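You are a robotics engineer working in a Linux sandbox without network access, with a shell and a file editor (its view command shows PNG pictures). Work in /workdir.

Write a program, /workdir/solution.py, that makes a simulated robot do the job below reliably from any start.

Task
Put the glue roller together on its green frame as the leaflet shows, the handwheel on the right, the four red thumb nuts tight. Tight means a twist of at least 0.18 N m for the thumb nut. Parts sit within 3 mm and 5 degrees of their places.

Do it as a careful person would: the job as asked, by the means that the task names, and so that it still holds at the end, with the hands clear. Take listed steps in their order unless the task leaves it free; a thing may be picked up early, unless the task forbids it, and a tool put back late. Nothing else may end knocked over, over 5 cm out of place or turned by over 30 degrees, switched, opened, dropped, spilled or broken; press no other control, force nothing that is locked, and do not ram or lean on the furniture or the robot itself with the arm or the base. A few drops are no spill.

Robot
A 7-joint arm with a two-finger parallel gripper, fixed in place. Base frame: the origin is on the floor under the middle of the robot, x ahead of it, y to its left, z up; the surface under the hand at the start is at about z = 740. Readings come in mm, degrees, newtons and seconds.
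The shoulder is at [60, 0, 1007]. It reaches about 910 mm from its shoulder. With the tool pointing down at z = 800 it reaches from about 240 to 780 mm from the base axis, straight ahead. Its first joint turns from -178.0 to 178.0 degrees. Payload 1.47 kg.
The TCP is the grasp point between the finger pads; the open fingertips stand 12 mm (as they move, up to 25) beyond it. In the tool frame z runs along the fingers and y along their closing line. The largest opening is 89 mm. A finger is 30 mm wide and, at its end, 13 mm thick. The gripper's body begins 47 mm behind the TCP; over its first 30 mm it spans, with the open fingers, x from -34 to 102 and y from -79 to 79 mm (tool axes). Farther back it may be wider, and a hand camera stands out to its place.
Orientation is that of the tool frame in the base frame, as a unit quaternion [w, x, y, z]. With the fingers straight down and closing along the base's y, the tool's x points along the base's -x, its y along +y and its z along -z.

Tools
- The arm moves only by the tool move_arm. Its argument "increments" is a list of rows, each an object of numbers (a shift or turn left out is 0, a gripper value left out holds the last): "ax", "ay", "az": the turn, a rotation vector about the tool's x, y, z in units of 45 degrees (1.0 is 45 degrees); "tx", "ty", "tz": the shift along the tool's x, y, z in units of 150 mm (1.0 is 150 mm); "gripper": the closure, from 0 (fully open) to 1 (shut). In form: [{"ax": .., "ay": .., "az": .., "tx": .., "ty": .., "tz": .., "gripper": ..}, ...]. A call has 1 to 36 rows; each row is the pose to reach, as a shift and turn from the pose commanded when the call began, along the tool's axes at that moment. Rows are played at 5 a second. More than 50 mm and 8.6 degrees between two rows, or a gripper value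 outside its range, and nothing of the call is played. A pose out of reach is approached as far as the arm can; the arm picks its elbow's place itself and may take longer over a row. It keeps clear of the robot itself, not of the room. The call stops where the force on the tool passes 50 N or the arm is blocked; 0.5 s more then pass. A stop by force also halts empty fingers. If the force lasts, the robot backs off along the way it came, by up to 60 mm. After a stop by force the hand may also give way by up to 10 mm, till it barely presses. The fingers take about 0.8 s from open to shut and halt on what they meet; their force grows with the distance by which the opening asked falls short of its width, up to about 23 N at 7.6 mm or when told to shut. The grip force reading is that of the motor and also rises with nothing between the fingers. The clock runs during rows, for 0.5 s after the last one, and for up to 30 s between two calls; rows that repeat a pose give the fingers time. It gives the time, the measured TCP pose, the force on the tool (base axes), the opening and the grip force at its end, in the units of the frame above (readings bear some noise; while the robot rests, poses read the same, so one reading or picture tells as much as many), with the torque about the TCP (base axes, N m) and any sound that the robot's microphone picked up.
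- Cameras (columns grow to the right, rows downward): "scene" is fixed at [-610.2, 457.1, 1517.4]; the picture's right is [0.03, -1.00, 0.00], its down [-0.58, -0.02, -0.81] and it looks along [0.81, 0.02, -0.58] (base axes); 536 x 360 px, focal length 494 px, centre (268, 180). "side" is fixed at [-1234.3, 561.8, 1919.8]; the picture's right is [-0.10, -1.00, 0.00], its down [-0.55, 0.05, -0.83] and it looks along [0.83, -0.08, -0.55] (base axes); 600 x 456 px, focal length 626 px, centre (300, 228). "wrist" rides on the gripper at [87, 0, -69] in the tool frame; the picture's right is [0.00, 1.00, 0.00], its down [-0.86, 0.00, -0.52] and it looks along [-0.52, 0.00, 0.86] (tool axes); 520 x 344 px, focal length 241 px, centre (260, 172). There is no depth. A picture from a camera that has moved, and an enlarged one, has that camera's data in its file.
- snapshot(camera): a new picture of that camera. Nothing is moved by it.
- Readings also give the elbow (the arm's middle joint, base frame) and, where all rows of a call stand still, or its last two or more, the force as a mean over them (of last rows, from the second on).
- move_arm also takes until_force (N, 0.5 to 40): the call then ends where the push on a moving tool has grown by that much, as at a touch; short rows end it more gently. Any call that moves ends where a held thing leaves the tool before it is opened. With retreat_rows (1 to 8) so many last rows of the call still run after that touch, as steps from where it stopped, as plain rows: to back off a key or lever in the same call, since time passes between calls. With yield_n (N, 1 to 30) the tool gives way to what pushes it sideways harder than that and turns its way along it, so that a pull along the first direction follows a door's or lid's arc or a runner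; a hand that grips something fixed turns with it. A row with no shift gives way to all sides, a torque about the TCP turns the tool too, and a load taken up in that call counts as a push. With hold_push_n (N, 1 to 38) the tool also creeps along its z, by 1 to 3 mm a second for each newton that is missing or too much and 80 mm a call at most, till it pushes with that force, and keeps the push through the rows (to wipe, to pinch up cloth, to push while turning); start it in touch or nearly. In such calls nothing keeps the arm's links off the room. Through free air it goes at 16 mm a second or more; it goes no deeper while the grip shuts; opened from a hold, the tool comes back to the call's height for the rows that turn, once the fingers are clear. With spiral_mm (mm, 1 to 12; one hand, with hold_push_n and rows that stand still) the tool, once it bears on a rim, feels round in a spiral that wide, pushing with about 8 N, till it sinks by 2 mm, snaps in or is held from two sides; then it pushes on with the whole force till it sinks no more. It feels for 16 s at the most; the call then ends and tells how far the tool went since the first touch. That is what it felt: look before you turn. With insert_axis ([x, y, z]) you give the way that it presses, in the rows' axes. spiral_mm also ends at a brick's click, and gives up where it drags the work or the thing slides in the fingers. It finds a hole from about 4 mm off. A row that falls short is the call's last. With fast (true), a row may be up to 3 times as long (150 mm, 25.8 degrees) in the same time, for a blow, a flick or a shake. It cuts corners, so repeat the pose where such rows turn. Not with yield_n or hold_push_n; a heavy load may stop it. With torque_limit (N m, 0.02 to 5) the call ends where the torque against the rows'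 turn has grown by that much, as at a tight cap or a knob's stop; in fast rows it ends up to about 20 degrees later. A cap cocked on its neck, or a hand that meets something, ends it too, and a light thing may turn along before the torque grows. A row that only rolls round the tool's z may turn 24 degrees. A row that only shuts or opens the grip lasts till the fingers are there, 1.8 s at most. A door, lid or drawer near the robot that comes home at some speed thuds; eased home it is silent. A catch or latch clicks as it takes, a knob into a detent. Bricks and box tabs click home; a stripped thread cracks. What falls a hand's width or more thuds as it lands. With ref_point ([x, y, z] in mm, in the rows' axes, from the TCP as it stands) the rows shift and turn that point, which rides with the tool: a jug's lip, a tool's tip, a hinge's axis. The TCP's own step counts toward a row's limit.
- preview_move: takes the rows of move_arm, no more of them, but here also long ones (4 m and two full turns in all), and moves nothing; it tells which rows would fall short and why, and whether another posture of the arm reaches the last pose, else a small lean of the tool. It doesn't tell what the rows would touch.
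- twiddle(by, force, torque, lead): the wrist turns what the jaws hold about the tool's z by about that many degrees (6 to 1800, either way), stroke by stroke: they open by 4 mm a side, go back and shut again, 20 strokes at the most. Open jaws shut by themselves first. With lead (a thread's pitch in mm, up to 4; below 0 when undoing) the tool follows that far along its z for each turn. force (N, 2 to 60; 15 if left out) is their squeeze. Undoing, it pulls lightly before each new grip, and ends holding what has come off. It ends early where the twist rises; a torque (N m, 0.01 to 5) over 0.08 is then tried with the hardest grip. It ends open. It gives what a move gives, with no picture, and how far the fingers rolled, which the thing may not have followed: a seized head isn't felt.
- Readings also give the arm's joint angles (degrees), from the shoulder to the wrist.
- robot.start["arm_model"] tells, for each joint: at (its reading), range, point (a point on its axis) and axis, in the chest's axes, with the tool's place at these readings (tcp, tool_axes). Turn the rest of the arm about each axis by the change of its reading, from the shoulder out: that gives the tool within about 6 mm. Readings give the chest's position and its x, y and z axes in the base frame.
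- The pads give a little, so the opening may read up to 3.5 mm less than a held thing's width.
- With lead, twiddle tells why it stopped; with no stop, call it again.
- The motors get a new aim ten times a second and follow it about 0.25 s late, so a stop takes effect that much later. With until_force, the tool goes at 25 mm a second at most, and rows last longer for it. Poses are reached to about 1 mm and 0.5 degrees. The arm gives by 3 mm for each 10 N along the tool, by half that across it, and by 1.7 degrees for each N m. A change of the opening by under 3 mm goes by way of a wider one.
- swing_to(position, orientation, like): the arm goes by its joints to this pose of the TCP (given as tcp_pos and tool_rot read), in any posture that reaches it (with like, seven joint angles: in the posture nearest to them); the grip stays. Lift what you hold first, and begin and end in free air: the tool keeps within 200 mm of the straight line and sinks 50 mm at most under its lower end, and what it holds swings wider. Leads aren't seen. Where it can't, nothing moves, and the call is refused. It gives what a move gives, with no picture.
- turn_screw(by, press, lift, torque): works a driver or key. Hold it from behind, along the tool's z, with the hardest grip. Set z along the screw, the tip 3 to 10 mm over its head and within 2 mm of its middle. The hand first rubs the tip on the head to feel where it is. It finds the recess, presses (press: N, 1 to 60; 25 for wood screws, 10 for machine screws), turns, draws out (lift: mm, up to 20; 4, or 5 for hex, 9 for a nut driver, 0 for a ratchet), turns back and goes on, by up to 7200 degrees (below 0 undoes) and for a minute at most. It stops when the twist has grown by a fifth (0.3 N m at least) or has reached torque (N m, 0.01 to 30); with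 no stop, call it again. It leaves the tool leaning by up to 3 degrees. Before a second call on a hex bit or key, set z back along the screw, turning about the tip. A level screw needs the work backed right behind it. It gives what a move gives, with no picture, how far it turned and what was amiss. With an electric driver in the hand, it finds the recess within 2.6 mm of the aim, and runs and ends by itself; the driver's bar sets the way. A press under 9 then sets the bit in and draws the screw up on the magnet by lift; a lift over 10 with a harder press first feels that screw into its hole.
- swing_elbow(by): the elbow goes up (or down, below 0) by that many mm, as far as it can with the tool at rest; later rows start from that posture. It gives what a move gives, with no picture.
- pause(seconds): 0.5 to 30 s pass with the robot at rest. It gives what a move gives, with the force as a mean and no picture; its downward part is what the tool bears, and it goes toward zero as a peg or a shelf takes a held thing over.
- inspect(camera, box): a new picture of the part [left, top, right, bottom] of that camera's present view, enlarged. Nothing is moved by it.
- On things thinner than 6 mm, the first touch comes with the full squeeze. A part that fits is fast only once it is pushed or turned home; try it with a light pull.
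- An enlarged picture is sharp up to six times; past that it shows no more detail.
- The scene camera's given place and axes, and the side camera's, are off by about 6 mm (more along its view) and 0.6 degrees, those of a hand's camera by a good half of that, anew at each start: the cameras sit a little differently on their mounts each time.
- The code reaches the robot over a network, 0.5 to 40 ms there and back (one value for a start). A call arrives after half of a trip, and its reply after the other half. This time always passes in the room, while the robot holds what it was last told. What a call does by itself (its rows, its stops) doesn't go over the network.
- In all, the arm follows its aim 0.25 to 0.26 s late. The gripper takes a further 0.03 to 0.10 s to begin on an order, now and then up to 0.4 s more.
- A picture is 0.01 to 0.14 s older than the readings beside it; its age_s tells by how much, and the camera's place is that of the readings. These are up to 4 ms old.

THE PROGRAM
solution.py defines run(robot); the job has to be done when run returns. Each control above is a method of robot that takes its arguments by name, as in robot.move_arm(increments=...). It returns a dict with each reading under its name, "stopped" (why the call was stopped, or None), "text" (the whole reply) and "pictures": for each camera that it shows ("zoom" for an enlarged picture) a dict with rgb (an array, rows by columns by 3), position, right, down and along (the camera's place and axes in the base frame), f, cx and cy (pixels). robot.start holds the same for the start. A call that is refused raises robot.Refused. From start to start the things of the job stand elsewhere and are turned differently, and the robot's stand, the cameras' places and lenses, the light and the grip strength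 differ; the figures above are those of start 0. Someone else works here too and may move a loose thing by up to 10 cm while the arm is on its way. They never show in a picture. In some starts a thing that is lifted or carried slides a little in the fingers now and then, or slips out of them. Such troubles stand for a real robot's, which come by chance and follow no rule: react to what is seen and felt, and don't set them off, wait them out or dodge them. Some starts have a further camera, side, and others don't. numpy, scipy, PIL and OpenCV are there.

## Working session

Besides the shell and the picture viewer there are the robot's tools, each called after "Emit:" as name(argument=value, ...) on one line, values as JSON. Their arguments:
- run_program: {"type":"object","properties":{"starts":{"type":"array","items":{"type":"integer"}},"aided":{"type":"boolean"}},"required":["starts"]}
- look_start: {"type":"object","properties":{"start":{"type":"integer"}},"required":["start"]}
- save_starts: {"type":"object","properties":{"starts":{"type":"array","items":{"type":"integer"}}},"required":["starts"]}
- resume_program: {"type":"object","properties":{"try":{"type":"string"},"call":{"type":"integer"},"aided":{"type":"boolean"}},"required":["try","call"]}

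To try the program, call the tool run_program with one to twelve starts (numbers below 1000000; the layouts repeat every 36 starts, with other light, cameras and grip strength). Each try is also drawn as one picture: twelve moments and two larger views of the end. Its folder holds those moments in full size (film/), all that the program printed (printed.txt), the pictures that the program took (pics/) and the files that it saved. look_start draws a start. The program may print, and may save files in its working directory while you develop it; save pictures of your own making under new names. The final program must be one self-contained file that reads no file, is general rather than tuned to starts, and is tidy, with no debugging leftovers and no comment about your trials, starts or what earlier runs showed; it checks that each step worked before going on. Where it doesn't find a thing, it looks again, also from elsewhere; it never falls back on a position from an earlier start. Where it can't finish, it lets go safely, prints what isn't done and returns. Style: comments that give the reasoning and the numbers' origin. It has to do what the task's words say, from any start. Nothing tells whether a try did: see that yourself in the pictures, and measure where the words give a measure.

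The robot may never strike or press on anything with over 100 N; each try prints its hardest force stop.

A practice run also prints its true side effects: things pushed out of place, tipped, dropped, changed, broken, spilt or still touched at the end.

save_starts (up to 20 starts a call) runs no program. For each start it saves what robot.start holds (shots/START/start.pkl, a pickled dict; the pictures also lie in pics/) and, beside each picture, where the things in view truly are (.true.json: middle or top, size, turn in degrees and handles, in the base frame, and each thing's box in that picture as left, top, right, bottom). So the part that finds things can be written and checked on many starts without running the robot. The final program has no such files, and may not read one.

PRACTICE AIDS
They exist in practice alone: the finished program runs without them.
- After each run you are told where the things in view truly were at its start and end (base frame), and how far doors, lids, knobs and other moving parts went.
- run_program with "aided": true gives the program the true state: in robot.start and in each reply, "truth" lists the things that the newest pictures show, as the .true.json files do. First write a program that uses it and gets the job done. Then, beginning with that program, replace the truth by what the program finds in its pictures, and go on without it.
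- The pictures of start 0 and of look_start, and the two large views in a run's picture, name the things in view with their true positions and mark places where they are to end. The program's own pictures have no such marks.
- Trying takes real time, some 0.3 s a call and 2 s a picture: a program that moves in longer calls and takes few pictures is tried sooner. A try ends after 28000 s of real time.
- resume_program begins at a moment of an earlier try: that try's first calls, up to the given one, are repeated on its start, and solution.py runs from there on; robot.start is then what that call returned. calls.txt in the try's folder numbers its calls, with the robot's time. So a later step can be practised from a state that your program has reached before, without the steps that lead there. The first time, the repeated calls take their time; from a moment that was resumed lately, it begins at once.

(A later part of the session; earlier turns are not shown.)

```bash
cd /workdir; cat src/20_models.py; cat src/60_hand.py
```

```text
# ---------------------------------------------------------------- the things
# Sizes were measured in close-up pictures. A standing thing's origin is the
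# middle of its underside; a roller's is the middle of its barrel. The frame's
# x runs to the right as seen from its label, its y to the back.

SIDES = (-1, 1)


def frame_shape():
    solids = [box(108, (-112, 56), (0, 12))]
    for a in SIDES:
        solids += [box((79 * a, 91 * a), 47, (12, 29)),                          # sill
                   rod((42 * a, -80), 8, (12, 64)), rod((42 * a, -80), 9, (64, 66)),
                   rod((42 * a, -80), 3.8, (66, 71.5)),                          # column, cap and pin
                   box((69 * a, 74 * a), 12, (12, 17)),                          # trough's end stop
                   box((72 * a, 79 * a), (21, 25.2), (41, 67)),                  # wiper's slot
                   box((72 * a, 79 * a), (31.8, 36), (41, 67))]
        for b in SIDES:
            solids += [box((79.1 * a, 90.9 * a), (12.5 * b, 47 * b), (29, 144)),  # post
                       rod((85 * a, 33 * b), 3, (144, 169)),                     # stud
                       box((37 * a, 53 * a), (30 * b, 34.6 * b), (12, 17))]      # trough's side stop
    return Shape(solids, step=3)


def block_shape(height, notch_below, notch_above):
    """H in plan, to slide between two posts; a notch takes a roller's shaft."""
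    low, high = 5.5 * notch_below, height - 5.5 * notch_above
    solids = [box(6.5, 11.9, (low, high))]
    for a in SIDES:
        solids.append(box((6.5 * a, 9.8 * a), 16.9, (low, high)))
        for span in [(0, low)] * notch_below + [(high, height)] * notch_above:
            solids.append(box(6.5, (6.5 * a, 11.9 * a), span))
            solids += [box((6.5 * b, 9.8 * b), (6.5 * a, 16.9 * a), span) for b in SIDES]
    return Shape(solids, step=1.5)


def roller_shape(wheel):
    solids = [rod((0, 0), 22, (-55.5, 55.5), 0), rod((0, 0), 5, (-101, 112 if wheel else 101), 0)]
    solids += [rod((0, 0), 8, (63.2 * a, 73.1 * a), 0) for a in SIDES]
    return Shape(solids + [rod((0, 0), 25.6, (111.7, 125), 0)] * wheel, step=2.5)


def trough_shape():
    walls = [s for a in SIDES for s in (box(67.7, (26.9 * a, 28.7 * a), (2, 28)),
                                        box((65.9 * a, 67.7 * a), 26.9, (2, 28)))]
    return Shape([box(67.7, 28.7, (0, 2))] + walls, step=2.5, rounded=True)


def drilled(solids, spots, radius, thickness):
    holes = [(x, y, z, radius, up) for x, y in spots for z, up in ((0, -1), (thickness, 1))]
    return Shape(solids, holes)


def rest_shape(x, y, rail_x, rail_y, rail_top):
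    rails = [box(rail_x, (rail_y[0] * a, rail_y[1] * a), (7.7, rail_top)) for a in SIDES]
    return Shape([box(x, y, (0, 7.7))] + rails, step=3)


def cradle_shape():
    forks = [box((80 * a, 90 * a), 14, (7.7, 33)) for a in SIDES]
    forks += [box((80 * a, 90 * a), (6 * b, 14 * b), (33, 41)) for a in SIDES for b in SIDES]
    return Shape([box(100, 26, (0, 7.7))] + forks, step=3)


class Kind:
    """What is known of one sort of thing.
    handles: pairs of faces to grip, each as (pose, width, half length, heights);
        the fingers close along that pose's y
    period: the turn about its z after which it looks the same
    two_way: it is the same upside down
    rest: the height of its origin above the bench as it is laid out
    balance: the x of its centre of mass"""

    def __init__(self, name, count, colour, shape, handles=(), period=180, two_way=False, rest=0, balance=0):
        self.name, self.count, self.colour, self.shape, self.handles = name, count, colour, shape, handles
        self.period, self.rest, self.rolls = period, rest, handles is BARREL
        self.centre = np.array([balance, 0, shape.middle[2]])
        self.radius = norm((shape.high - shape.low)[:2]) / 2
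        self.symmetries = [spin(2, a) for a in range(0, 360, period)]
        if two_way:
            self.symmetries += [S @ about(shape.middle, spin(0, 180)) for S in self.symmetries]

    @cached_property
    def sides(self):
        """The thing's poses as it lies on the bench with each of its sides down."""
        flat = spin(2, 15 * (self.period == 30))  # a nut lies on a flat, not on a corner
        turns = ((0, 0, 0), (180, 0, 0), (90, 0, 0), (-90, 0, 0), (0, 90, 0), (0, -90, 0))[:1 if self.rolls else 6]
        found = []
        for R in (pose(turn=turn) @ flat @ S for turn in turns for S in self.symmetries):
            if all(norm(R[2, :3] - T[2, :3]) > .3 for T in found):
                x, y, _ = place(R, self.shape.middle)
                found.append(pose((-x, -y, -self.lowest(R))) @ R)
        return found

    def lowest(self, T):
        return place(T, self.shape.skin)[:, 2].min()

    def rolled_upright(self, T):
        """A roller is the same at any turn about its axis; its z is kept up."""
        return T @ spin(0, np.degrees(np.arctan2(-T[2, 1], T[2, 2])) * self.rolls)

    def squared(self, T):
        """The pose turned by the least to lie flat on a side, with its lowest point kept."""
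        up = T[:3, :3] @ max((side[2, :3] for side in self.sides), key=lambda up: up @ T[2, :3])
        turn = Rotation.align_vectors(UP, up)[0].as_rotvec(degrees=True)
        flat = about(place(T, self.shape.middle), pose(turn=turn)) @ T
        return raised(flat, self.lowest(T) - self.lowest(flat))

    def turns(self, T):
        """How many quarter turns, each about a line that the fingers can close
        along, it takes to set the thing upright from T."""
        up = T[2, :3]
        if self.rolls or any(S[2, 2] * up[2] > .7 for S in self.symmetries):
            return 0
        level = any(abs(H[2, 1]) < .1 and abs(H[:3, 1] @ up) < .7 for H, *_ in self.handles)
        return 1 if level and abs(up[2]) <= .7 else 2


def block_kind(name, colour, height, notch_below, notch_above):
    heights = (2 * notch_below, height - 2 * notch_above)
    return Kind(name, 2, colour, block_shape(height, notch_below, notch_above),
                [(ALONG_X, 20, 17, heights), (ALONG_Y, 34, 10, (0, height)),
                 (raised(ALONG_Z, height / 2), height, 10, (-17, 17))],
                two_way=notch_below and notch_above)


ALONG_X, ALONG_Y, ALONG_Z = spin(2, 90), np.eye(4), spin(0, 90)
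BARREL = [(ALONG_Y, 44, 55.5, (0, 0))]
FRAME = Kind("frame", 1, "green", frame_shape(), period=360)
BRASS = block_kind("brass bearing block", "brass", 20, False, True)
SPACER = block_kind("white spacer block", "metal", 74, True, True)
BLACK = block_kind("black bearing block", "black", 22, True, False)
TROUGH = Kind("glue trough", 1, "metal", trough_shape(),
              [(ALONG_Y, 58, 68, (0, 28)), (raised(ALONG_Z, 14), 28, 64, (-28, 28))]
              + [(pose((0, 28 * a, 0)), 2, 64, (4, 28)) for a in SIDES])
STEEL = Kind("steel glue roller", 1, "steel", roller_shape(True), BARREL, period=360, rest=38, balance=12)
RUBBER = Kind("rubber roller", 1, "black", roller_shape(False), BARREL, rest=38)
FEED = Kind("feed table", 1, "metal", drilled(
    [box(65.6, 26.9, (0, 6))] + [box((54.5 * a, 65.6 * a), 26.9, (6, 20)) for a in SIDES],
    [(-42, 0), (42, 0)], 4.7, 6),
    [(ALONG_Y, 54, 66, (0, 6)), (raised(ALONG_Z, 3), 6, 50, (-27, 27))]
    + [(pose((60 * a, 0, 0)) @ ALONG_X, 11, 27, (8, 20)) for a in SIDES], rest=12)
WIPER = Kind("orange wiper bar", 1, "orange", Shape([box(78, 2.8, (0, 34))]),
             [(ALONG_Y, 6, 78, (0, 34)), (raised(ALONG_Z, 17), 34, 78, (-3, 3))], two_way=True, rest=8)
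BRIDGE = Kind("bridge bar", 2, "metal", drilled([box(9.9, 46.9, (0, 9))], [(0, -33), (0, 33)], 4.05, 9),
              [(ALONG_X, 20, 47, (0, 9)), (raised(ALONG_X @ ALONG_Z, 4.5), 9, 47, (-10, 10))], two_way=True, rest=16.7)
NUT = Kind("thumb nut", 4, "red",
           Shape([rod((0, 0), 13.55, (5, 17), sides=12), rod((0, 0), 6, (0, 5))],
                 [(0, 0, 17, 3.35, 1), (0, 0, 0, 3.35, -1)], step=1.5),
           [(spin(2, a), 26.2, 3.5, (5, 17)) for a in range(15, 180, 30)]
           + [(raised(ALONG_Z, 8.5), 17, 4, (-4, 4))], period=30)
PARTS = [BRASS, TROUGH, STEEL, FEED, WIPER, SPACER, RUBBER, BLACK, BRIDGE, NUT]
CRADLE = Kind("roller cradle", 2, "wood", cradle_shape())
FEED_REST = Kind("feed table's rest", 1, "wood", rest_shape(40, 70, 30, (21, 29), 16.5))
REST_UNDER = {STEEL: CRADLE, RUBBER: CRADLE,
              WIPER: Kind("wiper bar's stand", 1, "wood", rest_shape(70, 18, 50, (3, 10), 15)),
              BRIDGE: Kind("bridge bars' rest", 1, "wood", rest_shape(50, 52, 42, (16, 24), 16.7))}

# ---------------------------------------------------------------- the hand

OPENING = 88.8
CAMERA = pose((87, 0, -69)) @ spin(1, -31.2) @ spin(2, 90)  # in the tool frame
FOCAL = 241


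def tip_depth(gap):
    """How far the fingertips stand beyond the TCP: they swing on 51 mm links."""
    return np.sqrt(51 ** 2 - (gap / 2 - 9) ** 2) - 25.7


def finger_boxes(gap, play=0):
    """The room that the fingers take as they open from gap by play a side."""
    tip, inner, outer = max(tip_depth(gap), tip_depth(gap + 2 * play)), gap / 2, gap / 2 + play
    return [b for a in SIDES for b in (
        spans(15.5, (inner * a, (outer + 8.5) * a), (tip - 41, tip)),            # pad and its plate
        spans(7.5, (inner * a, (outer + 15) * a), (tip - 45, tip - 8)),          # backing
        spans(14, (min(inner + 5, 22) * a, (outer + 20) * a), (-50, tip - 41)),  # link
        spans(10, (inner * a, (outer + 36) * a), (-60, tip - 46)))]              # heel


BODY_BOXES = [spans(25.5, 51, (-75, -46.5)), spans(29, 53, (-100, -72)), spans(40, 55, (-260, -100)),
              spans(7, 87, (-92, -43)),                                          # outer knuckles
              spans((72, 111), 19, (-102, -62)), spans((25, 85), 8, (-135, -92)),  # camera, its arm
              spans((-56, -28), 22, (-130, -80))]                                # cable box


@lru_cache(None)
def hand_boxes(gap, play=0):
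    return np.array(finger_boxes(gap, play) + BODY_BOXES)


@lru_cache(16)
def fingers_shape(gap):
    """The fingers as the wrist camera sees them, with a millimetre to spare."""
    return Shape([box(*(b + [-1, 1])) for b in finger_boxes(gap)], step=20)


# ---------------------------------------------------------------- travelling and looking

class Hand:
    """The gripper with its camera: gets about among the things and looks at them."""

    def __init__(self, robot):
        self.robot, self.arm = robot, Arm(robot)
        self.world = None
        self.held = None         # the thing in the fingers,
        self.hold = None         # its pose in the tool's axes,
        self.width = None        # and its width between the pads
        self.mount = np.eye(4)   # the camera's true seat, from the given one
        self.balance = None      # of its colours, from a wide picture of the bench

    def boxes(self):
        boxes = hand_boxes(round(self.arm.gap))
        if self.held is None:
            return boxes
        corners = place(self.hold, self.held.kind.shape.corners)
        return np.vstack([boxes, [np.c_[corners.min(0), corners.max(0)]]])

    def aloft(self, T):
        """The pose raised, if need be, till the hand and its load are at cruising height."""
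        lowest = place(T, self.boxes()[:, [0, 1, 2], Space.CORNERS].reshape(-1, 3))[:, 2].min()
        return raised(T, max(self.world.level + CRUISE - lowest, 0))

    def way_out(self, T, space):
        """From T straight up as far as need be or the arm reaches, then in
        toward the robot until there is room to turn at cruising height."""
        arm, top = self.arm, self.aloft(T)
        up = raised(T, max([z for z in np.linspace(0, (top - T)[2, 3], 20) if arm.reaches(raised(T, z))], default=0))
        turning = np.array([spans(125, 125, (self.world.level + CRUISE - top[2, 3], 300))])
        for _ in range(20):
            if arm.posture(top).stretch < .97 and space.free(turning, pose(top[:3, 3]), 5):
                break
            top = arm.drawn_in(top, 15)
        return [up, top]

    def way_across(self, start, end):
        """A leaning hand swings its wrist about as it turns, which may overstretch the
        arm or straighten the wrist. Then it crosses nearer the robot, or more upright."""
        arm = self.arm

        def eased(T, inward, share):
            heading, lean = heading_and_lean(T)
            T = self.aloft(tool_pose(T[:3, 3], heading, share * lean))
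            return arm.drawn_in(T, inward * (arm.posture(T).stretch > .7))

        ways = []
        for inward, share in sorted(itertools.product(range(0, 200, 20), (1, .5, 0)), key=lambda p: p[0] - 150 * p[1]):
            way = [start, eased(start, inward, share), eased(end, inward, share), end]
            path = [T for a, b in zip(way, way[1:]) for T in arm.line(a, b, 30, 8)]
            ways.append((np.count_nonzero(~arm.turns_freely(np.array(path))), way[1:3]))
            if not ways[-1][0]:
                break
        return min(ways, key=lambda way: way[0])[1]

    def travel(self, goal):
        """To a pose that is free from above: directly if the way is clear, else over the top.
        A load stays low for as long as it can, lest it bounce far if it falls."""
        arm, space = self.arm, self.world.space(self.held)

        def clear(T, margin=10):
            return arm.turns_freely(T) and space.free(self.boxes(), T, margin) and arm.clears(T, space)

        route = []
        if not all(map(clear, arm.line(arm.aim, goal, 15, 8))):
            level = arm.line(arm.aim, raised(goal, (arm.aim - goal)[2, 3]), 15, 8) if self.held else []
            low = list(itertools.takewhile(lambda T: clear(T, 20) and arm.turns_freely(self.aloft(T)), level))[3:][-1:]
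            out, back = self.way_out((low or [arm.aim])[0], space), self.way_out(goal, space)[::-1]
            route = low + out + self.way_across(out[-1], back[0]) + back
        for T in route + [goal]:
            if norm((T - arm.aim)[:3, 3]) > 1.5 or norm(turn_of(inv(T) @ arm.aim)) > 1:
                arm.go(T)
                if T[2, 3] > self.world.level + CRUISE:
                    arm.raise_elbow()

    def unwind(self):
        """When the upper arm has passed by the upright, joints 1 and 3 may be left turned
        against each other, near their limits. With it upright they turn back on the spot."""
        arm = self.arm
        if abs(arm.reply["joint angles"][2]) < 75 and not arm.cramped:
            return
        ahead = across(self.world.frame.middle - arm.shoulder, UP)
        over = arm.shoulder + (self.world.level + CRUISE + 130 - arm.shoulder[2]) * UP
        T = min((tool_pose(over + ahead * r, bearing(ahead) + 180) for r in range(300, 600, 10)),
                key=lambda T: abs(arm.posture(T).behind))
        try:
            self.travel(T)
        except Trouble:  # a joint at its limit may leave all of the way to the swing, which sinks by up to 50 mm
            if not arm.cramped or (self.aloft(arm.at) - arm.at)[2, 3] > 0:
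                raise
        arm.swing_to(T)

    def open_wide(self):
        if self.arm.closure and self.held is None:
            self.arm.fingers(OPENING)

    def shoot(self, points, zoom=None):
        """A picture by the hand's camera, centred on the points and enlarged to hold them."""
        size = np.array([520, 344])
        q = place(inv(self.arm.at @ CAMERA), np.atleast_2d(points))
        uv = np.clip(q[:, :2] / np.maximum(q[:, 2:], 20) * FOCAL + size / 2, 0, size)
        zoom = zoom or np.clip((size / (np.ptp(uv, axis=0) + 30)).min(), 1, 5)
        half = size / 2 / zoom
        at = np.clip((uv.min(0) + uv.max(0)) / 2, half, size - half)
        reply = self.robot.inspect(camera="wrist", box=[float(v) for v in (*at - half, *at + half)])
        fingers = fingers_shape(round(self.arm.gap)), self.arm.at
        return View(reply["pictures"]["zoom"], self.mount, fingers, self.balance)

    def stations(self, target, elevation, distance, above_centre=12):
        """Reachable tool poses, all round, whose camera sees the target from
        that elevation; a little above the picture's centre is clear of the fingers."""
        found = []
        for heading in range(0, 360, 15):
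            T = tool_pose((0, 0, 0), heading, (0, elevation - above_centre - 58.8, 0))
            camera = T @ CAMERA @ spin(0, above_centre)
            T[:3, 3] = target - camera[:3, 2] * distance - camera[:3, 3]
            if self.arm.reaches(T) and self.arm.turns_freely(T):
                found.append(T)
        return found

    def look_at(self, points, elevation, but=None, unlike=()):
        """Goes where most of these points show, from another side than the
        views `unlike`, and takes an enlarged picture."""
        world, target = self.world, (points.min(0) + points.max(0)) / 2
        space, others = world.space(self.held), world.bodies(but, self.held)
        sample = some(points, 30)
        nearest = 170 + .8 * norm(np.ptp(points, axis=0))

        def merit(T):
            eye = (T @ CAMERA)[:3, 3]
            ray = (eye - target) / norm(eye - target)
            hidden = np.zeros(len(sample), bool)
            for shape, P in others:
                if norm((P[:3, 3] - target)[:2]) < 280:
                    hidden |= shape.hides(place(inv(P), eye), place(inv(P), sample))
            alike = max([ray @ (v.eye - target) / norm(v.eye - target) for v in unlike], default=0)
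            twist = self.arm.posture(T).twist
            effort = abs(twist - self.arm.reply["joint angles"][6]) / 1500 + (twist / 400) ** 2
            return -3 * hidden.mean() - 2 * max(alike - .8, 0) - effort - norm(eye - target) / 1500

        for lowered in range(elevation, 20, -15):  # far things can only be seen at a slant
            found = [T for distance in (nearest, nearest + 70, nearest + 160)
                     for T in self.stations(target, lowered, distance)
                     if space.free(hand_boxes(0, OPENING / 2), T, 15) and self.arm.clears(T, space)]
            if found:
                self.travel(max(found, key=merit))
                self.open_wide()
                return self.shoot(np.vstack([points + d for d in 12 * np.vstack([np.eye(3), -np.eye(3)])]))
        raise Lost([but], "the camera can get to no place from which to look")
```

```bash
cd /workdir; cat src/40_arm.py; ls runs | tail -30; cat dev/L; dev/L 034_start182 170 | sed -n 1,140p
```

```text
# ---------------------------------------------------------------- the arm

DOWN = pose(turn=(0, 180, 0))  # tool pointing down, its camera looking along +x
TWIST_LIMIT = 150              # of the last joint's 175; the rest is for the elbow's own choice
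LEAST_BEND = 26                # of the wrist, whose joint reads 11 less; nearly straight, it may flip over
FOREARM_ROOM = 80              # the wrist's housing reaches 71 mm from its middle
ELBOW_ROOM = 160               # behind the shoulder: the robot's stand is that wide, a wall may be next


Posture = namedtuple("Posture", "stretch twist behind bend")


def dot(a, b):
    return (a * b).sum(-1, keepdims=True)


def across(v, axis):
    """The direction of what is left of v square to the axis."""
    v = v - dot(v, axis) * axis / dot(axis, axis)
    return v / np.sqrt(dot(v, v) + 1e-12)


def heading_and_lean(T):
    """Splits a tool pose into a turn about the vertical and a lean after it."""
    q = Rotation.from_matrix((T @ DOWN)[:3, :3]).as_quat()
    heading = np.degrees(2 * np.arctan2(q[2], q[3]))
    return heading, turn_of(spin(2, -heading) @ T @ DOWN)


def tool_pose(position, heading, lean=(0, 0, 0)):
    return pose(position, (0, 0, heading)) @ pose(turn=lean) @ DOWN


class Arm:
    """Moves the tool along straight lines and keeps track of its aim."""

    def __init__(self, robot):
        self.robot = robot
        self.closure = 0.0
        self.cramped = False  # a move fell short with nothing in its way
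        self.read(robot.start)
        self.aim, self.moves = self.at.copy(), 1
        model = robot.start["arm_model"]
        joints, tcp = np.array(model["point"]), np.array(model["tcp"])
        along = np.array(model["tool_axes"])[2]
        self.shoulder = joints[1] + robot.start["chest position"]
        self.span = norm(joints[3] - joints[1]) + norm(joints[5] - joints[3])
        self.hand_length = (tcp - joints[5]) @ along
        self.wrist_offset = norm(np.cross(tcp - joints[5], along))

    def read(self, reply):
        self.reply = reply
        w, x, y, z = reply["tool_rot"]
        self.at = pose(reply["tcp_pos"], Rotation.from_quat([x, y, z, w]).as_rotvec(degrees=True))
        self.gap = reply["finger_gap"]
        self.force = np.array(reply.get("mean force", reply["contact_force"]))
        return reply

    def skeleton(self, T):
        """At a tool pose, or at each of many, with the elbow on top: where wrist
        and elbow are from the shoulder, and the way from the wrist to the tool's axis."""
        z = T[..., :3, 2]
        hand = T[..., :3, 3] - self.hand_length * z - self.shoulder
        out = across(hand, z)
        # The wrist's offset lies in the plane of forearm and tool axis, and
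        # the forearm depends on it in turn: a few rounds settle both.
        for _ in range(4):
            wrist = hand - self.wrist_offset * out
            bend = np.sqrt(np.maximum(self.span ** 2 - dot(wrist, wrist), 0)) / 2
            elbow = .46 * wrist + across(UP, wrist) * bend  # the upper arm is 46 % of the span
            out = across(wrist - elbow, z)
        return wrist, elbow, out

    def posture(self, T):
        """How far the arm is stretched there (1 is straight), the last joint's angle,
        how far the elbow stands out behind the shoulder, and the wrist's bend."""
        wrist, elbow, out = self.skeleton(T)
        twist = -np.degrees(np.arctan2(dot(out, T[..., :3, 1]), dot(out, T[..., :3, 0])))
        bend = np.degrees(np.arctan2(dot(wrist - elbow, out), dot(wrist - elbow, T[..., :3, 2])))
        behind = -dot(elbow, across(wrist, UP))
        return Posture(norm(wrist, axis=-1) / self.span, twist[..., 0], behind[..., 0], bend[..., 0])

    def clears(self, T, space):
        """Whether wrist and forearm are free at a tool pose; they come low when the tool leans outward."""
        wrist, elbow, _ = self.skeleton(T)
        crown = T[:3, 3] - self.hand_length * T[:3, 2]  # of the wrist, on the tool's axis
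        wrists = [self.shoulder + wrist]
        if self.posture(T).bend < LEAST_BEND + 10:  # nearly straight, the wrist may as well hang under that axis
            wrists.append(crown - self.wrist_offset * across(UP, T[:3, 2]))
        return (all(offset - crown @ normal > FOREARM_ROOM for normal, offset in space.walls)
                and all(space.distance_to_line(w, self.shoulder + elbow) > FOREARM_ROOM for w in wrists))

    def reaches(self, T, ease=0):
        """With ease 1, the limits are those for poses that are only passed through."""
        stretch, twist, behind, bend = self.posture(T)
        return ((.3 < stretch) & (stretch < .985 + .005 * ease) & (np.abs(twist) < TWIST_LIMIT + 12 * ease)
                & (behind < ELBOW_ROOM + 10 * ease) & (bend > 10))

    def turns_freely(self, T):
        return self.reaches(T, ease=1) & (self.posture(T).bend > LEAST_BEND)

    def drawn_in(self, T, by):
        """The pose shifted level toward the shoulder."""
        return pose(by * across(self.shoulder - T[:3, 3], UP)) @ T

    def play(self, path, **options):
        """One move_arm call through these poses; returns why it stopped, if it did."""
        rows = []
        for T in path:
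            step = inv(self.aim) @ T
            values = [*step[:3, 3] / 150, *turn_of(step) / 45, self.closure]
            rows.append(dict(zip(("tx", "ty", "tz", "ax", "ay", "az", "gripper"), map(float, values))))
        length = norm(path[-1][:3, 3] - self.aim[:3, 3])
        stopped = self.read(self.robot.move_arm(increments=rows, **options))["stopped"]
        miss = inv(path[-1]) @ self.at
        if stopped or norm(miss[:3, 3]) > 6 or norm(turn_of(miss)) > 2:
            self.lose_aim()
        elif length > 1 and norm(self.force) < 4:
            # Each move lands about half a millimetre from its aim, at random:
            # a running mean of the misses tells where the aim really is. After
            # a long move, along axes known to 0.2 degrees, the reading tells more.
            self.moves += 1
            share = max(1 / self.moves, .15)
            self.aim = path[-1] @ pose(miss[:3, 3] * np.clip(length / 400, share, 1), turn_of(miss) * share)
        else:
            self.aim = path[-1]
        return stopped

    def lose_aim(self):
        self.aim, self.moves = self.at.copy(), 1

    def line(self, start, goal, stride, swing):
        """Poses on the way to the goal, turning the way round that the last joint allows."""
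        (h0, lean0), (h1, lean1) = heading_and_lean(start), heading_and_lean(goal)
        shift, short = goal[:3, 3] - start[:3, 3], wrap(h1 - h0)

        def along(turn, n):
            return [tool_pose(start[:3, 3] + shift * s, h0 + turn * s, lean0 + (lean1 - lean0) * s)
                    for s in np.arange(1, n + 1) / n]

        def wraps(turn):
            return np.abs(np.diff(self.posture(np.array([start] + along(turn, 12))).twist)).max() > 180

        turn = next((t for t in (short, short - 360, short + 360) if not wraps(t)), short)
        return along(turn, int(max(norm(shift) / stride, (abs(turn) + norm(lean1 - lean0)) / swing)) + 1)

    def move(self, goal, stride=40, swing=8, **options):
        """Goes to the goal in a line; returns why it stopped short, if it did."""
        most = 20 if stride > 5 else 33  # under half a turn to a call keeps the rows' rotation vectors unambiguous
        rows_left = np.inf
        while len(path := self.line(self.aim, goal, stride, swing)) < rows_left:
            rows_left = len(path)
            stopped = self.play(path[:most] + [path[:most][-1]] * 3, **options)
            if stopped or rows_left <= most:
                return stopped
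        self.cramped = True
        return "no headway"

    def go(self, goal, **options):
        """A move through free air, which has to arrive."""
        for _ in range(3):
            stopped = self.move(goal, **options)
            # An arm that lags while its elbow shifts is told as blocked too, but by nothing.
            if stopped and not ("blocked;" in stopped and norm(self.force) < 8):
                raise Trouble(f"the arm was stopped: {stopped}")
            if norm(self.at[:3, 3] - goal[:3, 3]) < 3 and norm(turn_of(inv(goal) @ self.at)) < 1.5:
                return
            self.lose_aim()
        self.cramped = norm(self.force) < 8
        raise Trouble("the arm fell short of a pose")

    def elbow_aside(self):
        wrist = self.at[:3, 3] - self.hand_length * self.at[:3, 2] - self.shoulder
        return abs(np.cross(UP, wrist) @ (self.reply["elbow"] - self.shoulder)) / norm(wrist[:2])

    def raise_elbow(self):
        """Left to itself the elbow drifts to the side, toward the room."""
        if self.elbow_aside() > 70:
            self.read(self.robot.swing_elbow(by=100))
            self.lose_aim()

    def untwist(self):
        """Rolls the tool to the middle of the last joint's range, from where it can turn either way."""
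        twist = self.reply["joint angles"][6]
        self.play([self.aim @ spin(2, -twist * min(k / 22, 1)) for k in range(1, 26)])
        self.raise_elbow()

    def swing_to(self, T):
        """Goes by the joints to a pose with the tool straight down, and all of the arm in one plane."""
        x, y, z, w = Rotation.from_matrix(T[:3, :3]).as_quat()
        like = [float(bearing(T[:3, 3] - self.shoulder)), 0, 0, 90, 0, 90, float(self.posture(T).twist)]
        self.read(self.robot.swing_to(position=T[:3, 3].tolist(), orientation=[w, x, y, z], like=like))
        self.cramped = False
        self.lose_aim()

    def fingers(self, gap):
        self.closure = float(np.clip(1 - gap / OPENING, 0, 1))
        self.play([self.aim] * 5)

    def holds(self, width):
        """Whether the opening fits that width. The pads give a little, but empty they shut."""
        return -min(2.5, width / 2) < self.gap - width < 2.5

    def twiddle(self, **options):
        stopped = self.read(self.robot.twiddle(**options))["stopped"]
        self.lose_aim()
        return stopped


032_start160
032_start161
032_start162
032_start163
032_start164
032_start165
033_start166
033_start167
033_start168
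033_start169
033_start170
033_start171
033_start172
033_start173
033_start174
033_start175
033_start176
033_start177
034_start178
034_start179
034_start180
034_start181
034_start182
034_start183
034_start184
034_start185
034_start186
034_start187
034_start188
034_start189
#!/bin/bash
grep -v '^#v\|^home \|^elbow\|^homed\|^checkpoint\|^STOP stopped in row .*left the tool' /workdir/runs/$1/log.txt | sed 's/np.float64//g; s/; the commanded pose is now the measured one//; s/the arm was stopped: stopped in //; s/ bearing block//g; s/array//g; s/  */ /g; s/\(\.[0-9][0-9]\)[0-9]*/\1/g' | cut -c1-${2:-200}grep: /workdir/runs/034_start182/log.txt: No such file or directory
```

```bash
cd /workdir; ls runs/034_start182 runs/034_start182/pics | head -30; cat runs/034_start182/printed.txt | head -30; cat dev/seats.py; grep -n "GUIDED\|^GOOD\|^FOUND" src/*.py; cat src/30_vision.py | sed -n 150,325p
```

```text
runs/034_start182:
calls.txt
film
film.png
pics
printed.txt
solution.py

runs/034_start182/pics:
000_scene.json
000_scene.png
000_side.json
000_side.png
000_wrist.json
000_wrist.png
004_scene.json
004_scene.png
005_side.json
005_side.png
007_zoom.json
007_zoom.png
010_zoom.json
010_zoom.png
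011_zoom.json
011_zoom.png
013_zoom.json
013_zoom.png
014_zoom.json
014_zoom.png
016_zoom.json
feed table: the arm was stopped: stopped in row 10: the held thing left the tool; the commanded pose is now the measured one
feed table: the black bearing block is not where it was seen
feed table: the arm was stopped: stopped in row 9: the held thing left the tool; the commanded pose is now the measured one
orange wiper bar: the orange wiper bar slipped out of the fingers
black bearing block: the arm was stopped: stopped in row 5: the held thing left the tool; the commanded pose is now the measured one
Stopped: the black bearing block could not be fitted. Not done: black bearing block, black bearing block, bridge bar, bridge bar, thumb nut, thumb nut, thumb nut, thumb nut
exec(open('/workdir/dev/off.py').read())
import re
def pics(d):
    fs=sorted(glob.glob(d+'/pics/*zoom.json'),key=lambda f:int(re.search(r'/(\d+)_zoom',f)[1]))
    return [(int(re.search(r'/(\d+)_zoom',f)[1]),json.load(open(f)),f[:-4]+'png') for f in fs]
def vw(p,mount,bal):
    j=dict(p[1]); j['rgb']=np.array(Image.open(p[2]).convert('RGB')); v=View(j,mount,balance=bal); v.fingers=[(fingers_shape(89),v.given@inv(CAMERA))]; return v
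def aims(p,P,tol=30):
    j=p[1]; q=P-j['position']; z=q@j['along']
    return abs(j['f']*(q@j['right'])/z+j['cx']-260)<tol and abs(j['f']*(q@j['down'])/z+j['cy']-172)<tol and j['f']>250
def setup(d):
    s=int(d.split('start')[1]); F=frame_of(allT[s%36]); ps=pics(d); bal=vw(ps[0],np.eye(4),None).balance
    cal=[p for p in ps if abs(p[1]['f']/ps[0][1]['f']-1.5)<.01][:8]
    views=[vw(p,np.eye(4),bal) for p in cal]; m=np.eye(4)
    if glob.glob(d+'/log.txt'):
        l=[l for l in open(d+'/log.txt') if l.startswith(('levelled','calibrated'))][-1]; x=eval(l[l.index('['):l.index(']')+1]); m=pose(x[:3],x[3:]); remount(views,m); r=()
    else: r=(24,20,16,12,10,8,6,5)
    F,m=fit(FRAME.shape,F,views,r+(4,3,2,1.5,1,1),(20,20,.01,.05,.05,20),mount=m)
    return F,m,bal,[p for p in ps if p[0]>cal[-1][0]],agreement(FRAME,F,views)
def groups(ps,F,step):
    P=place(F@pose(step.seat),step.kind.shape.middle); out=[]; last=-9
    for k,p in enumerate(ps):
        if aims(p,P):
            if k==last+1: out[-1].append(p)
            else: out.append([p])
            last=k
    return [g for g in out if len(g)>1]
def before(F,i): return [(FRAME.shape,F)]+[(s.kind.shape,F@pose(s.seat)) for s in STEPS[:i]]
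src/30_vision.py:162:GUIDED = (3, 3, 5, 3, 3, 3)
src/70_skills.py:232:                        P = fit(kind.shape, raised(goal, dz), views, (5, 4, 3, 2, 1.5, 1, 1), GUIDED, others)
        for k in range(DIRECTIONS):  # a picture changes across an edge, not along it
            e = np.maximum(change[k - DIRECTIONS // 2] - 1.5 * change[k], 0) * valid
            edges.append(cv2.GaussianBlur(e / (e + 5), (0, 0), .8))
        return low, uv, rgb, valid, np.array(edges)


# ---------------------------------------------------------------- fitting models

BLOOM = .4  # mm by which an outline may look stouter or slimmer than it is
# How far a pose may be from its first guess: mm along and degrees about x, y, z.
STANDING = (20, 20, .05, .05, .05, 20)
TUMBLED = (20, 20, 15, 12, 12, 20)
GUIDED = (3, 3, 5, 3, 3, 3)


def remount(views, mount):
    for view in views:
        view.T = view.given @ mount


def fit(shape, T, views, reaches, spread=STANDING, others=(), axes=np.eye(3), mount=None):
    """Moves a shape until its edges lie on those in the pictures, searching
    less far (mm) each round. With a mount, the camera's seat on the hand is
    fitted too and returned as well. Glare and rounded corners make a thing
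    look a little stouter or slimmer; lest that be taken for a change of
    distance, it is an unknown of its own, the first."""
    spread = np.r_[BLOOM, spread, [] if mount is None else [3, 3, 3, .4, .4, .4]]
    scale = np.r_[1, np.resize([1, 1, 1, *[np.pi / 180] * 3], len(spread) - 1)]
    total = np.zeros(len(spread))
    for reach in reaches:
        middle = place(T, shape.middle)
        slopes, misses, weights, widths = [], [], [], []
        for view in views:
            pixels = np.clip(reach / max(view.pixel(middle), .01), 2, 30)
            found = view.match_edges(shape, T, pixels, others, 450)
            if found is None:
                continue
            i, normal, offset, contrast, _ = found
            points = place(T, shape.points[i])
            q = (points - view.eye) @ view.T[:3, :3]
            g = np.c_[normal, -(normal * q[:, :2]).sum(1) / q[:, 2]] * view.f / q[:, 2:]
            h = g @ view.T[:3, :3].T
            stouter = (h @ T[:3, :3] * shape.outward[i]).sum(1)
            slope = np.c_[stouter, h @ axes, np.cross(points - middle, h) @ axes, -g, -np.cross(q, g)]
            slopes.append(slope[:, :len(spread)] * scale)
            misses.append(offset)
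            # Neighbouring points err alike: a picture counts as about 100 good ones.
            weights.append(contrast / (contrast + 6) * (contrast > 1) * min(1, 100 / len(q)))
            widths.append(np.full(len(q), pixels / 3))
        if not slopes:
            break
        J, miss, weight, width = map(np.concatenate, (slopes, misses, weights, widths))
        step = np.zeros(len(spread))
        for _ in range(6):
            w = weight / (1 + ((miss - J @ step) / width) ** 2) ** 2 / np.maximum(width, 1)
            step = np.linalg.solve(J.T @ (J * w[:, None]) + np.diag(spread ** -2.),
                                   J.T @ (w * miss) - total / spread ** 2)
        total[1:] += step[1:]
        T = about(middle, pose(axes @ step[1:4], axes @ step[4:7])) @ T
        if mount is not None:
            mount = mount @ pose(step[7:10], step[10:])
            remount(views, mount)
    return T if mount is None else (T, mount)


def slack(view):
    """In pixels: the camera's aim is known to about 0.17 degrees."""
    return max(1., .003 * view.f)


def edges_found(shape, T, views, others=(), most=450):
    """For the edge points that are sure to show: how well each is found in
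    its picture (0 to 1), and along which of the shape's axes its edge runs."""
    found, ways = [], []
    for view in views:
        if matches := view.match_edges(shape, T, 2.5 * slack(view), others, most):
            i, _, offset, contrast, sure = matches
            found += list((ramp(np.abs(offset) / slack(view), 1.5, .6) * ramp(contrast, 1, 3))[sure])
            ways += list(np.abs(shape.tangents[i[sure]]).argmax(1))
    return np.array(found), np.array(ways, int)


def evidence(shape, T, views, others=()):
    """Edge points found, less those missed. Of two poses that both fit well,
    this prefers the one that explains more of the pictures."""
    return np.sum(2 * edges_found(shape, T, views, others, 5000)[0] - 1)


def outline_share(shape, T, views, others=()):
    """A bar's short ends count for more than their length, or it could slide along itself."""
    found, ways = edges_found(shape, T, views, others)
    return np.average(found, weights=np.bincount(ways)[ways] ** -.6) if len(found) else 0


def agreement(kind, T, views, others=()):
    """0 to 1: the share of a thing's outline found in the pictures, times the
    share of its surface that has its colour. None if too little of it shows."""
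    shape, paint, shown = kind.shape, [], []
    skin = some(shape.skin, 200)
    for view in views:
        eye = place(inv(T), view.eye)
        front = skin[~shape.hides(eye, skin)]
        shown.append(view.shows(place(T, front), others).sum() / max(len(front), 1))
        # Colour is read well inside the outline, where nothing else is in front.
        inner = cv2.findNonZero(cv2.erode(view.silhouettes([(shape, T)]), np.ones((int(2 * slack(view) + 1) | 1,) * 2)))
        if inner is not None:
            uv = some(inner, 150).reshape(-1, 2)
            rays = view.rays(uv)
            depth = shape.first_hit(eye, rays @ T[:3, :3])
            col, row = uv[view.shows(view.eye + rays * depth[:, None], others)].T
            paint += list(colour_share(view.rgb[row, col], kind.colour))
    if not paint or max(shown) < .2:
        return None
    # Bright paints are dark on their shaded sides, but black is dark all over.
    too_little, enough = (.4, .8) if kind.colour == "black" else (.1, .55)
    return outline_share(shape, T, views, others) * ramp(np.mean(paint), too_little, enough)


def presence(kind, T, view, others):
    """0 to 1: whether a known thing is still there. In a single picture
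    glare may spoil its colour, so a clear outline also counts."""
    match = agreement(kind, T, [view], others)
    return 1 if match is None else max(match, outline_share(kind.shape, T, [view], others) - .35)


def guesses(kind, view, level, allowed, known, most=4):
    """Likely poses of a thing that stands as it is laid out, at any allowed place and
    heading in one picture from above. `known` masks the pixels of things already found."""
    shape, rest, above = kind.shape, pose((0, 0, kind.rest)), np.array([0, 1, 5000.])
    points = place(rest, shape.points)
    radius = norm(points[:, :2], axis=1).max()
    cell = 1. if radius < 55 else 2.
    low, uv, rgb, valid, edges = view.level_map(level, cell)
    known = cv2.remap(known, uv, None, cv2.INTER_NEAREST) > 0
    # Parts lie on the wooden rests, so what they cover may well be wood.
    paint = np.where(known, np.float32(.5 * (kind.colour == "wood")), colour_share(rgb, kind.colour)) * valid

    i = shape.edges_seen(above, 10000)
    upward, tangent = np.maximum(shape.n1[i, 2], shape.n2[i, 2]) > .3, shape.tangents[i]
    keep = np.flatnonzero((upward | shape.round[i]) & (np.abs(tangent[:, 2]) < .7))
    keep = keep[np.linspace(0, len(keep) - 1, 70).astype(int)]
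    rim, rim_angle = points[i][keep], np.degrees(np.arctan2(tangent[keep, 1], tangent[keep, 0]))
    top = shape.skin[~shape.hides(above, shape.skin)]
    top = place(rest, top[np.linspace(0, len(top) - 1, 24).astype(int)]) * [.85, .85, 1]

    # Only places that have the thing's colour about them are tried.
    height = np.median(top[:, 2])
    eye_height = view.eye[2] - level
    row, col = 2 * np.argwhere(cv2.blur(paint, (11, 11))[::2, ::2] > .4).T
    spots = (low + np.c_[col, row] * cell - view.eye[:2]) * (1 - height / eye_height)
    spots = spots[allowed(spots + view.eye[:2])].astype(np.float32)

    def shown_at(spots, model):
        flat = (spots[:, None] + model[:, :2]) * (eye_height / (eye_height - model[:, 2:])) + view.eye[:2]
        col, row = np.moveaxis(np.round((flat - low) / cell).astype(int), -1, 0)
        return np.clip(row, 0, len(paint) - 1), np.clip(col, 0, paint.shape[1] - 1)

    found = []
    headings = int(np.radians(kind.period) * radius / (2.5 * cell)) + 1
    for heading in np.linspace(0, kind.period, headings, endpoint=False):
        turn = spin(2, heading)
        share = paint[shown_at(spots, place(turn, top))].mean(1)
        near = np.flatnonzero(share > .4)
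        direction = np.round((rim_angle + heading) * DIRECTIONS / 180).astype(int) % DIRECTIONS
        score = edges[(direction, *shown_at(spots[near], place(turn, rim)))].mean(1)
        score *= ramp(share[near], 0, .7)
        found += [(score[k], heading, spots[near[k]] + view.eye[:2]) for k in np.argsort(-score)[:30]]
    best = []
    for score, heading, spot in sorted(found, key=lambda f: -f[0]):
        if score < .12 or len(best) == most:
            break
        if all(norm(spot - T[:2, 3]) > 15 for _, T in best):
            best.append((score, pose((*spot, level), (0, 0, heading)) @ rest))
    return best
```

```bash
cd /workdir; for r in runs/03[0-2]_start*; do dev/L $(basename $r) 150 | awk -v r=$(basename $r) '/^== /{k=$2" "$3} /^down/{d=$0} /^seat/{ if (k ~ /white|black|steel|rubber/) print r, k, "|", d, "|", $0}'; done | cut -c1-210 | awk '{print}' | grep -i "white\|black" | head -60
```

```text
030_start121 white spacer | down [0.2, -0.3, 1.2, 0.1, -0.0, 0.0] [ 0. -0.85 -0.2 ] | seat [-0.2, -0.3, -0.2, 0.0, 0.2, -0.3] 0.95 2
030_start121 white spacer | down [0.1, -0.3, 0.9, -0.0, -0.2, 0.3] [0.28 0.28 0.5 ] | seat [-0.4, 0.3, 0.1, -0.1, 0.3, 1.3] 0.93 2
030_start121 black 985.0 | down [-0.3, 0.2, 0.4, -0.2, 0.3, -0.1] [-0.71 0.85 1. ] | seat [-0.5, 0.3, -0.1, -0.3, 0.5, 0.5] 0.94 2
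030_start121 black 1070.4 | down [-0.2, -1.5, -1.2, -0.4, -0.1, 0.0] [-0.08 -2.31 -0.17] | seat [-0.1, 0.3, -0.3, -0.1, 0.4, -0.1] 0.97 2
030_start122 white spacer | down [-0.1, -0.6, 0.4, -0.1, 0.1, 0.1] [ 0.32 -0.53 1.39] | seat [-0.4, -0.6, -0.2, 0.0, 0.3, -0.4] 0.93 2
030_start122 white spacer | down [-0.6, -0.4, 1.0, -0.0, -0.1, 0.2] [ 0.07 -0.49 -0.2 ] | seat [-0.5, -0.4, 0.1, 0.0, 0.2, 0.0] 0.95 2
030_start122 black 873.2 | down [-0.5, -0.7, 0.6, 0.0, 0.1, -0.2] [0.78 0.92 0.6 ] | seat [-0.4, -0.4, 0.1, -0.0, 0.8, -0.0] 0.98 2
030_start122 black 954.5 | down [0.1, -0.3, 0.9, -0.1, 0.1, 0.0] [0.99 0.42 0.4 ] | seat [-0.1, -0.0, -0.1, 0.0, 0.5, -0.2] 0.98 2
030_start128 white spacer | down [0.3, -1.7, -0.8, 0.1, 0.1, 0.1] [ 0.66 -0.96 3.95] | seat [0.2, -0.1, 0.3, -0.0, 0.3, 0.6] 0.95 2
030_start128 white spacer | down [0.6, -0.1, -1.2, -0.2, -0.0, -0.0] [-0.42 0.42 -0.3 ] | seat [0.4, -0.2, 0.3, 0.0, -0.4, 0.1] 0.95 2
030_start128 black 1390.1 | down [-0.9, 2.0, -0.1, 0.7, 0.4, -0.2] [0.35 0.35 0.5 ] | seat [0.0, 0.3, -0.5, -0.2, -0.7, -0.0] 0.99 2
030_start128 black 1485.5 | down [0.1, 0.6, 0.8, -0.1, -0.0, 0.1] [-0. 0.57 1.1 ] | seat [0.3, -0.1, -0.0, -0.1, 0.1, 0.0] 0.83 2
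030_start129 white spacer | down [0.5, 0.0, 0.9, 0.2, -0.0, -0.0] [ 1.34 0.07 -0.4 ] | seat [0.0, -0.0, -0.2, -0.1, 0.2, 0.4] 0.96 2
030_start129 white spacer | down [0.0, -0.4, 0.2, -0.2, -0.0, -0.1] [-0.96 2.38 1.47] | seat [-0.2, 0.0, -0.4, -0.0, 0.1, 1.0] 0.93 2
030_start129 black 1184.9 | down [0.8, -0.3, 1.1, 0.0, -0.1, -0.0] [0.71 1.27 0.9 ] | seat [0.1, 0.5, -0.5, 0.1, 0.8, -0.0] 0.98 2
030_start129 black 1262.8 | down [0.2, -0.5, 0.5, -0.1, 0.2, -0.2] [-0.28 1.27 1.2 ] | seat [-0.2, 0.4, -0.5, 0.2, 0.2, -0.1] 0.97 2
030_start133 white spacer | down [-0.2, 0.2, 0.0, -0.1, -0.3, -0.0] [-0.83 4.69 0.8 ] | seat [-0.0, -0.4, -0.3, -0.0, 0.3, -0.1] 0.94 2
030_start133 white spacer | down [0.1, 0.7, 1.2, -0.0, -0.0, -0.1] [1.41 0.28 0.7 ] | seat [0.1, 0.4, -0.1, 0.1, -0.4, 0.2] 0.94 2
030_start133 black 1110.8 | down [-0.3, 0.5, 3.5, 0.1, -0.1, -0.0] [ 3.18 -0.07 1.1 ] | seat [-0.2, -0.4, -0.3, -0.3, -0.3, 0.1] 0.94 2
030_start133 black 1250.4 | down [-0.7, -0.4, 1.3, -0.1, 0.3, 0.1] [ 0.63 -0.73 4.35] | seat [-0.3, -0.1, -0.4, -0.3, 0.2, 0.2] 0.97 2
030_start134 white spacer | down [0.0, -0.7, 0.6, -0.0, -0.0, -0.5] [0.18 1.78 4.57] | seat [0.4, -0.5, -0.2, 0.0, -0.3, -0.6] 0.96 2
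030_start134 white spacer | down [0.1, -0.0, -0.5, 0.1, -0.0, -0.0] [ 0.25 -2.74 0.52] | seat [-0.0, -0.1, -0.3, -0.0, 0.4, 0.0] 0.95 2
030_start134 black 1052.3 | down [0.1, 0.2, 0.8, -0.1, 0.1, 0.1] [-1.41 -0.28 0.6 ] | seat [0.2, -0.4, 0.0, 0.0, 0.3, 0.1] 0.97 2
030_start134 black 1186.9 | down [-0.2, -0.7, 0.7, -0.1, 0.1, -0.0] [-0. -0.14 1.3 ] | seat [-0.4, -0.4, -0.4, 0.0, -0.1, 0.0] 0.98 2
030_start138 white spacer | down [0.4, -0.5, 0.9, 0.0, -0.1, 0.0] [-0.84 -1.02 2.41] | seat [-0.4, -0.3, -0.7, 0.0, 0.2, -0.2] 0.96 2
030_start138 white spacer | down [0.8, -0.7, 1.1, -0.0, -0.6, 0.1] [-1.7 -0.95 3.63] | seat [-0.2, -0.1, -0.3, 0.1, -0.1, -0.3] 0.95 2
030_start138 black 1034.6 | down [-0.1, 0.8, 0.6, -0.1, 0.1, 0.1] [-2.05 -0.64 0.9 ] | seat [0.5, -0.2, -0.3, 0.1, 0.1, -0.0] 0.97 2
030_start138 black 1135.1 | down [-0.0, 0.6, 1.0, 0.0, 0.0, 0.0] [-0.73 1.07 5.38] | seat [0.3, -0.4, -0.3, -0.2, 0.3, 0.1] 0.91 2
030_start140 white spacer | down [-0.4, -0.4, 0.8, -0.2, 0.1, 0.0] [-0.21 -0.49 0.3 ] | seat [-0.6, -0.4, -0.4, -0.0, 0.2, -0.0] 0.96 2
030_start140 white spacer | down [-0.4, -0.2, 0.9, -0.0, -0.1, 0.0] [-1.84 0.85 0.9 ] | seat [-0.3, 0.0, -0.1, 0.0, -0.1, 0.9] 0.95 2
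030_start140 black 1075.8 | down [-0.1, 0.4, 0.9, 0.2, 0.2, 0.1] [ 0.4 -1.07 3.07] | seat [-0.3, -0.2, -0.2, -0.0, 0.1, 0.1] 0.95 2
030_start140 black 1169.3 | down [-0.4, -0.7, 0.7, 0.0, -0.0, 0.2] [-0.5 -1.2 -0.2] | seat [-0.5, -0.4, 0.1, -0.0, 0.3, 0.4] 0.98 2
030_start141 white spacer | down [0.3, -0.2, 0.9, -0.3, -0.0, 0.1] [-0.36 1.32 2.69] | seat [-0.2, -0.0, -0.5, 0.0, 0.2, 0.0] 0.95 2
030_start141 white spacer | down [0.3, -0.5, 0.5, -0.2, 0.0, -0.3] [ 0.35 -0.21 0.5 ] | seat [-0.1, -0.0, -0.6, 0.0, 0.2, 0.2] 0.95 2
030_start141 black 972.9 | down [-0.2, 0.7, 0.5, 0.1, -0.1, 0.1] [1.32 1.28 1.92] | seat [-0.0, -0.1, -0.1, -0.2, -0.3, 0.2] 0.97 2
030_start141 black 1044.9 | down [-0.3, -0.1, 0.9, -0.3, -0.1, -0.1] [-0.92 2.55 3. ] | seat [-0.4, 0.6, -1.2, 0.0, -0.1, 0.1] 0.98 2
030_start142 white spacer | down [-0.2, 0.4, 0.8, 0.1, 0.2, 0.1] [-0.99 0.14 1.3 ] | seat [-0.0, 0.0, -0.3, -0.0, 0.2, 0.3] 0.96 2
030_start142 white spacer | down [-0.0, -0.4, 0.9, -0.2, -0.1, -0.0] [-0.07 0.64 -0. ] | seat [-0.1, -0.1, -0.3, -0.0, 0.2, -0.4] 0.95 2
030_start142 black 930.0 | down [-0.6, -0.5, 0.5, -0.3, -0.1, -0.0] [-0.72 0.08 3.24] | seat [-0.2, 0.1, -0.7, 0.0, 0.4, 0.1] 0.84 2
030_start142 black 1017.4 | down [-0.5, 0.4, 3.4, -0.1, -0.1, -0.1] [-0.42 -0.57 0.4 ] | seat [-0.1, 0.1, -0.4, -0.0, 0.1, -0.1] 0.98 2
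030_start143 white spacer | down [-0.1, -0.2, 0.9, -0.0, 0.1, 0.1] [ 0.42 -1.58 3.53] | seat [-0.1, -0.3, -0.3, 0.0, 0.4, -0.1] 0.96 2
030_start143 white spacer | down [-0.1, -0.5, 1.0, -0.0, -0.0, -0.0] [ 0.28 -0.57 -0.6 ] | seat [-0.0, -0.4, -0.5, 0.0, 0.3, -0.0] 0.97 2
030_start143 black 977.8 | down [-0.4, -1.1, 0.5, 0.2, -0.1, -0.1] [ 0.18 -0.93 3.06] | seat [0.1, -0.1, -0.7, 0.0, 0.6, -0.2] 0.98 2
030_start143 black 1056.4 | down [-0.1, -0.4, 0.4, 0.2, -0.1, -0.0] [ 0.86 -1.45 3.44] | seat [0.1, 0.1, -0.5, 0.0, 0.4, 0.1] 0.99 2
031_start145 white spacer | down [0.4, 0.1, -0.6, 0.0, 0.0, 0.2] [0.5 0.07 1.3 ] | seat [-0.1, 0.2, 0.6, -0.0, 0.3, 0.9] 0.95 2
031_start145 white spacer | down [-0.4, -0.2, 0.9, -0.2, 0.1, -0.1] [-0.57 -0.42 0.7 ] | seat [-0.4, -0.2, -0.3, 0.0, 0.2, -0.1] 0.96 2
031_start145 black 1035.6 | down [-0.3, -0.3, 0.6, 0.1, -0.1, -0.1] [-0.07 -0.64 0.8 ] | seat [-0.2, 0.1, -0.4, -0.1, 0.6, 0.1] 0.98 2
031_start145 black 1108.1 | down [0.2, 0.4, 0.3, -0.1, 0.1, 0.0] [-0.21 0.92 0.8 ] | seat [-0.0, -0.6, -0.5, -0.0, -0.2, -0.0] 0.98 2
031_start146 white spacer | down [0.5, -0.8, 0.8, -0.1, 0.2, 0.2] [ 1.07 -0.35 3.05] | seat [-0.4, 0.1, -0.3, 0.0, 0.3, -0.4] 0.94 2
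031_start146 white spacer | down [0.6, -0.8, 0.7, -0.0, 0.1, 0.1] [-0.5 -0.5 0.6] | seat [-0.0, -0.2, -0.4, 0.0, 0.1, 0.3] 0.97 2
031_start146 black 991.8 | down [-0.1, 0.1, 1.1, 0.1, -0.1, -0.1] [-0.7 -1.6 1.5] | seat [0.2, -0.5, -0.5, 0.0, 0.3, 0.1] 0.98 2
031_start146 black 1147.7 | down [0.3, -0.2, 0.9, 0.1, -0.0, -0.2] [-1.02 -0.31 4.09] | seat [-0.4, -0.1, -0.4, 0.1, 0.1, -0.0] 0.97 2
031_start147 white spacer | down [0.0, 0.4, 0.8, -0.1, -0.0, -0.0] [ 0.7 -0.98 3.68] | seat [-0.1, -0.4, -0.1, -0.0, -0.4, 0.2] 0.95 2
031_start147 white spacer | down [-0.6, -0.4, 1.4, -0.1, -0.0, -0.2] [ 0.25 -0.79 4.2 ] | seat [0.0, -0.0, -0.1, 0.0, 0.1, -0.4] 0.96 2
031_start147 black 992.0 | down [0.2, 0.7, 0.6, 0.2, 0.1, 0.3] [0.78 2.91 3.93] | seat [-0.3, -0.1, -0.2, 0.2, -0.1, 0.1] 0.96 2
031_start147 black 1085.1 | down [0.1, 0.6, 0.6, -0.0, 0.0, -0.2] [ 1.02 -0.54 4.12] | seat [-0.3, -0.2, -0.3, -0.1, -0.4, -0.0] 0.98 2
031_start148 white spacer | down [0.7, -0.1, 1.2, 0.0, 0.0, -0.3] [-0.56 -0.99 -0. ] | seat [0.1, 0.1, -0.4, 0.1, 0.3, -0.3] 0.97 2
031_start148 white spacer | down [-0.4, -0.9, 0.5, 0.1, -0.1, 0.1] [-0.92 1.63 0.4 ] | seat [-0.3, -0.4, -0.1, -0.0, 0.0, 0.6] 0.93 2
031_start148 black 831.8 | down [-0.1, -0.4, 0.6, -0.3, 0.1, -0.1] [-0.32 3.12 1.68] | seat [-0.4, 0.4, -0.6, 0.1, 0.2, -0.0] 0.97 2
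031_start148 black 907.2 | down [0.1, -0.2, 0.6, -0.1, 0.1, 0.1] [0.07 0.21 1. ] | seat [0.0, 0.4, -0.3, 0.2, 0.1, 0.1] 0.97 2
```

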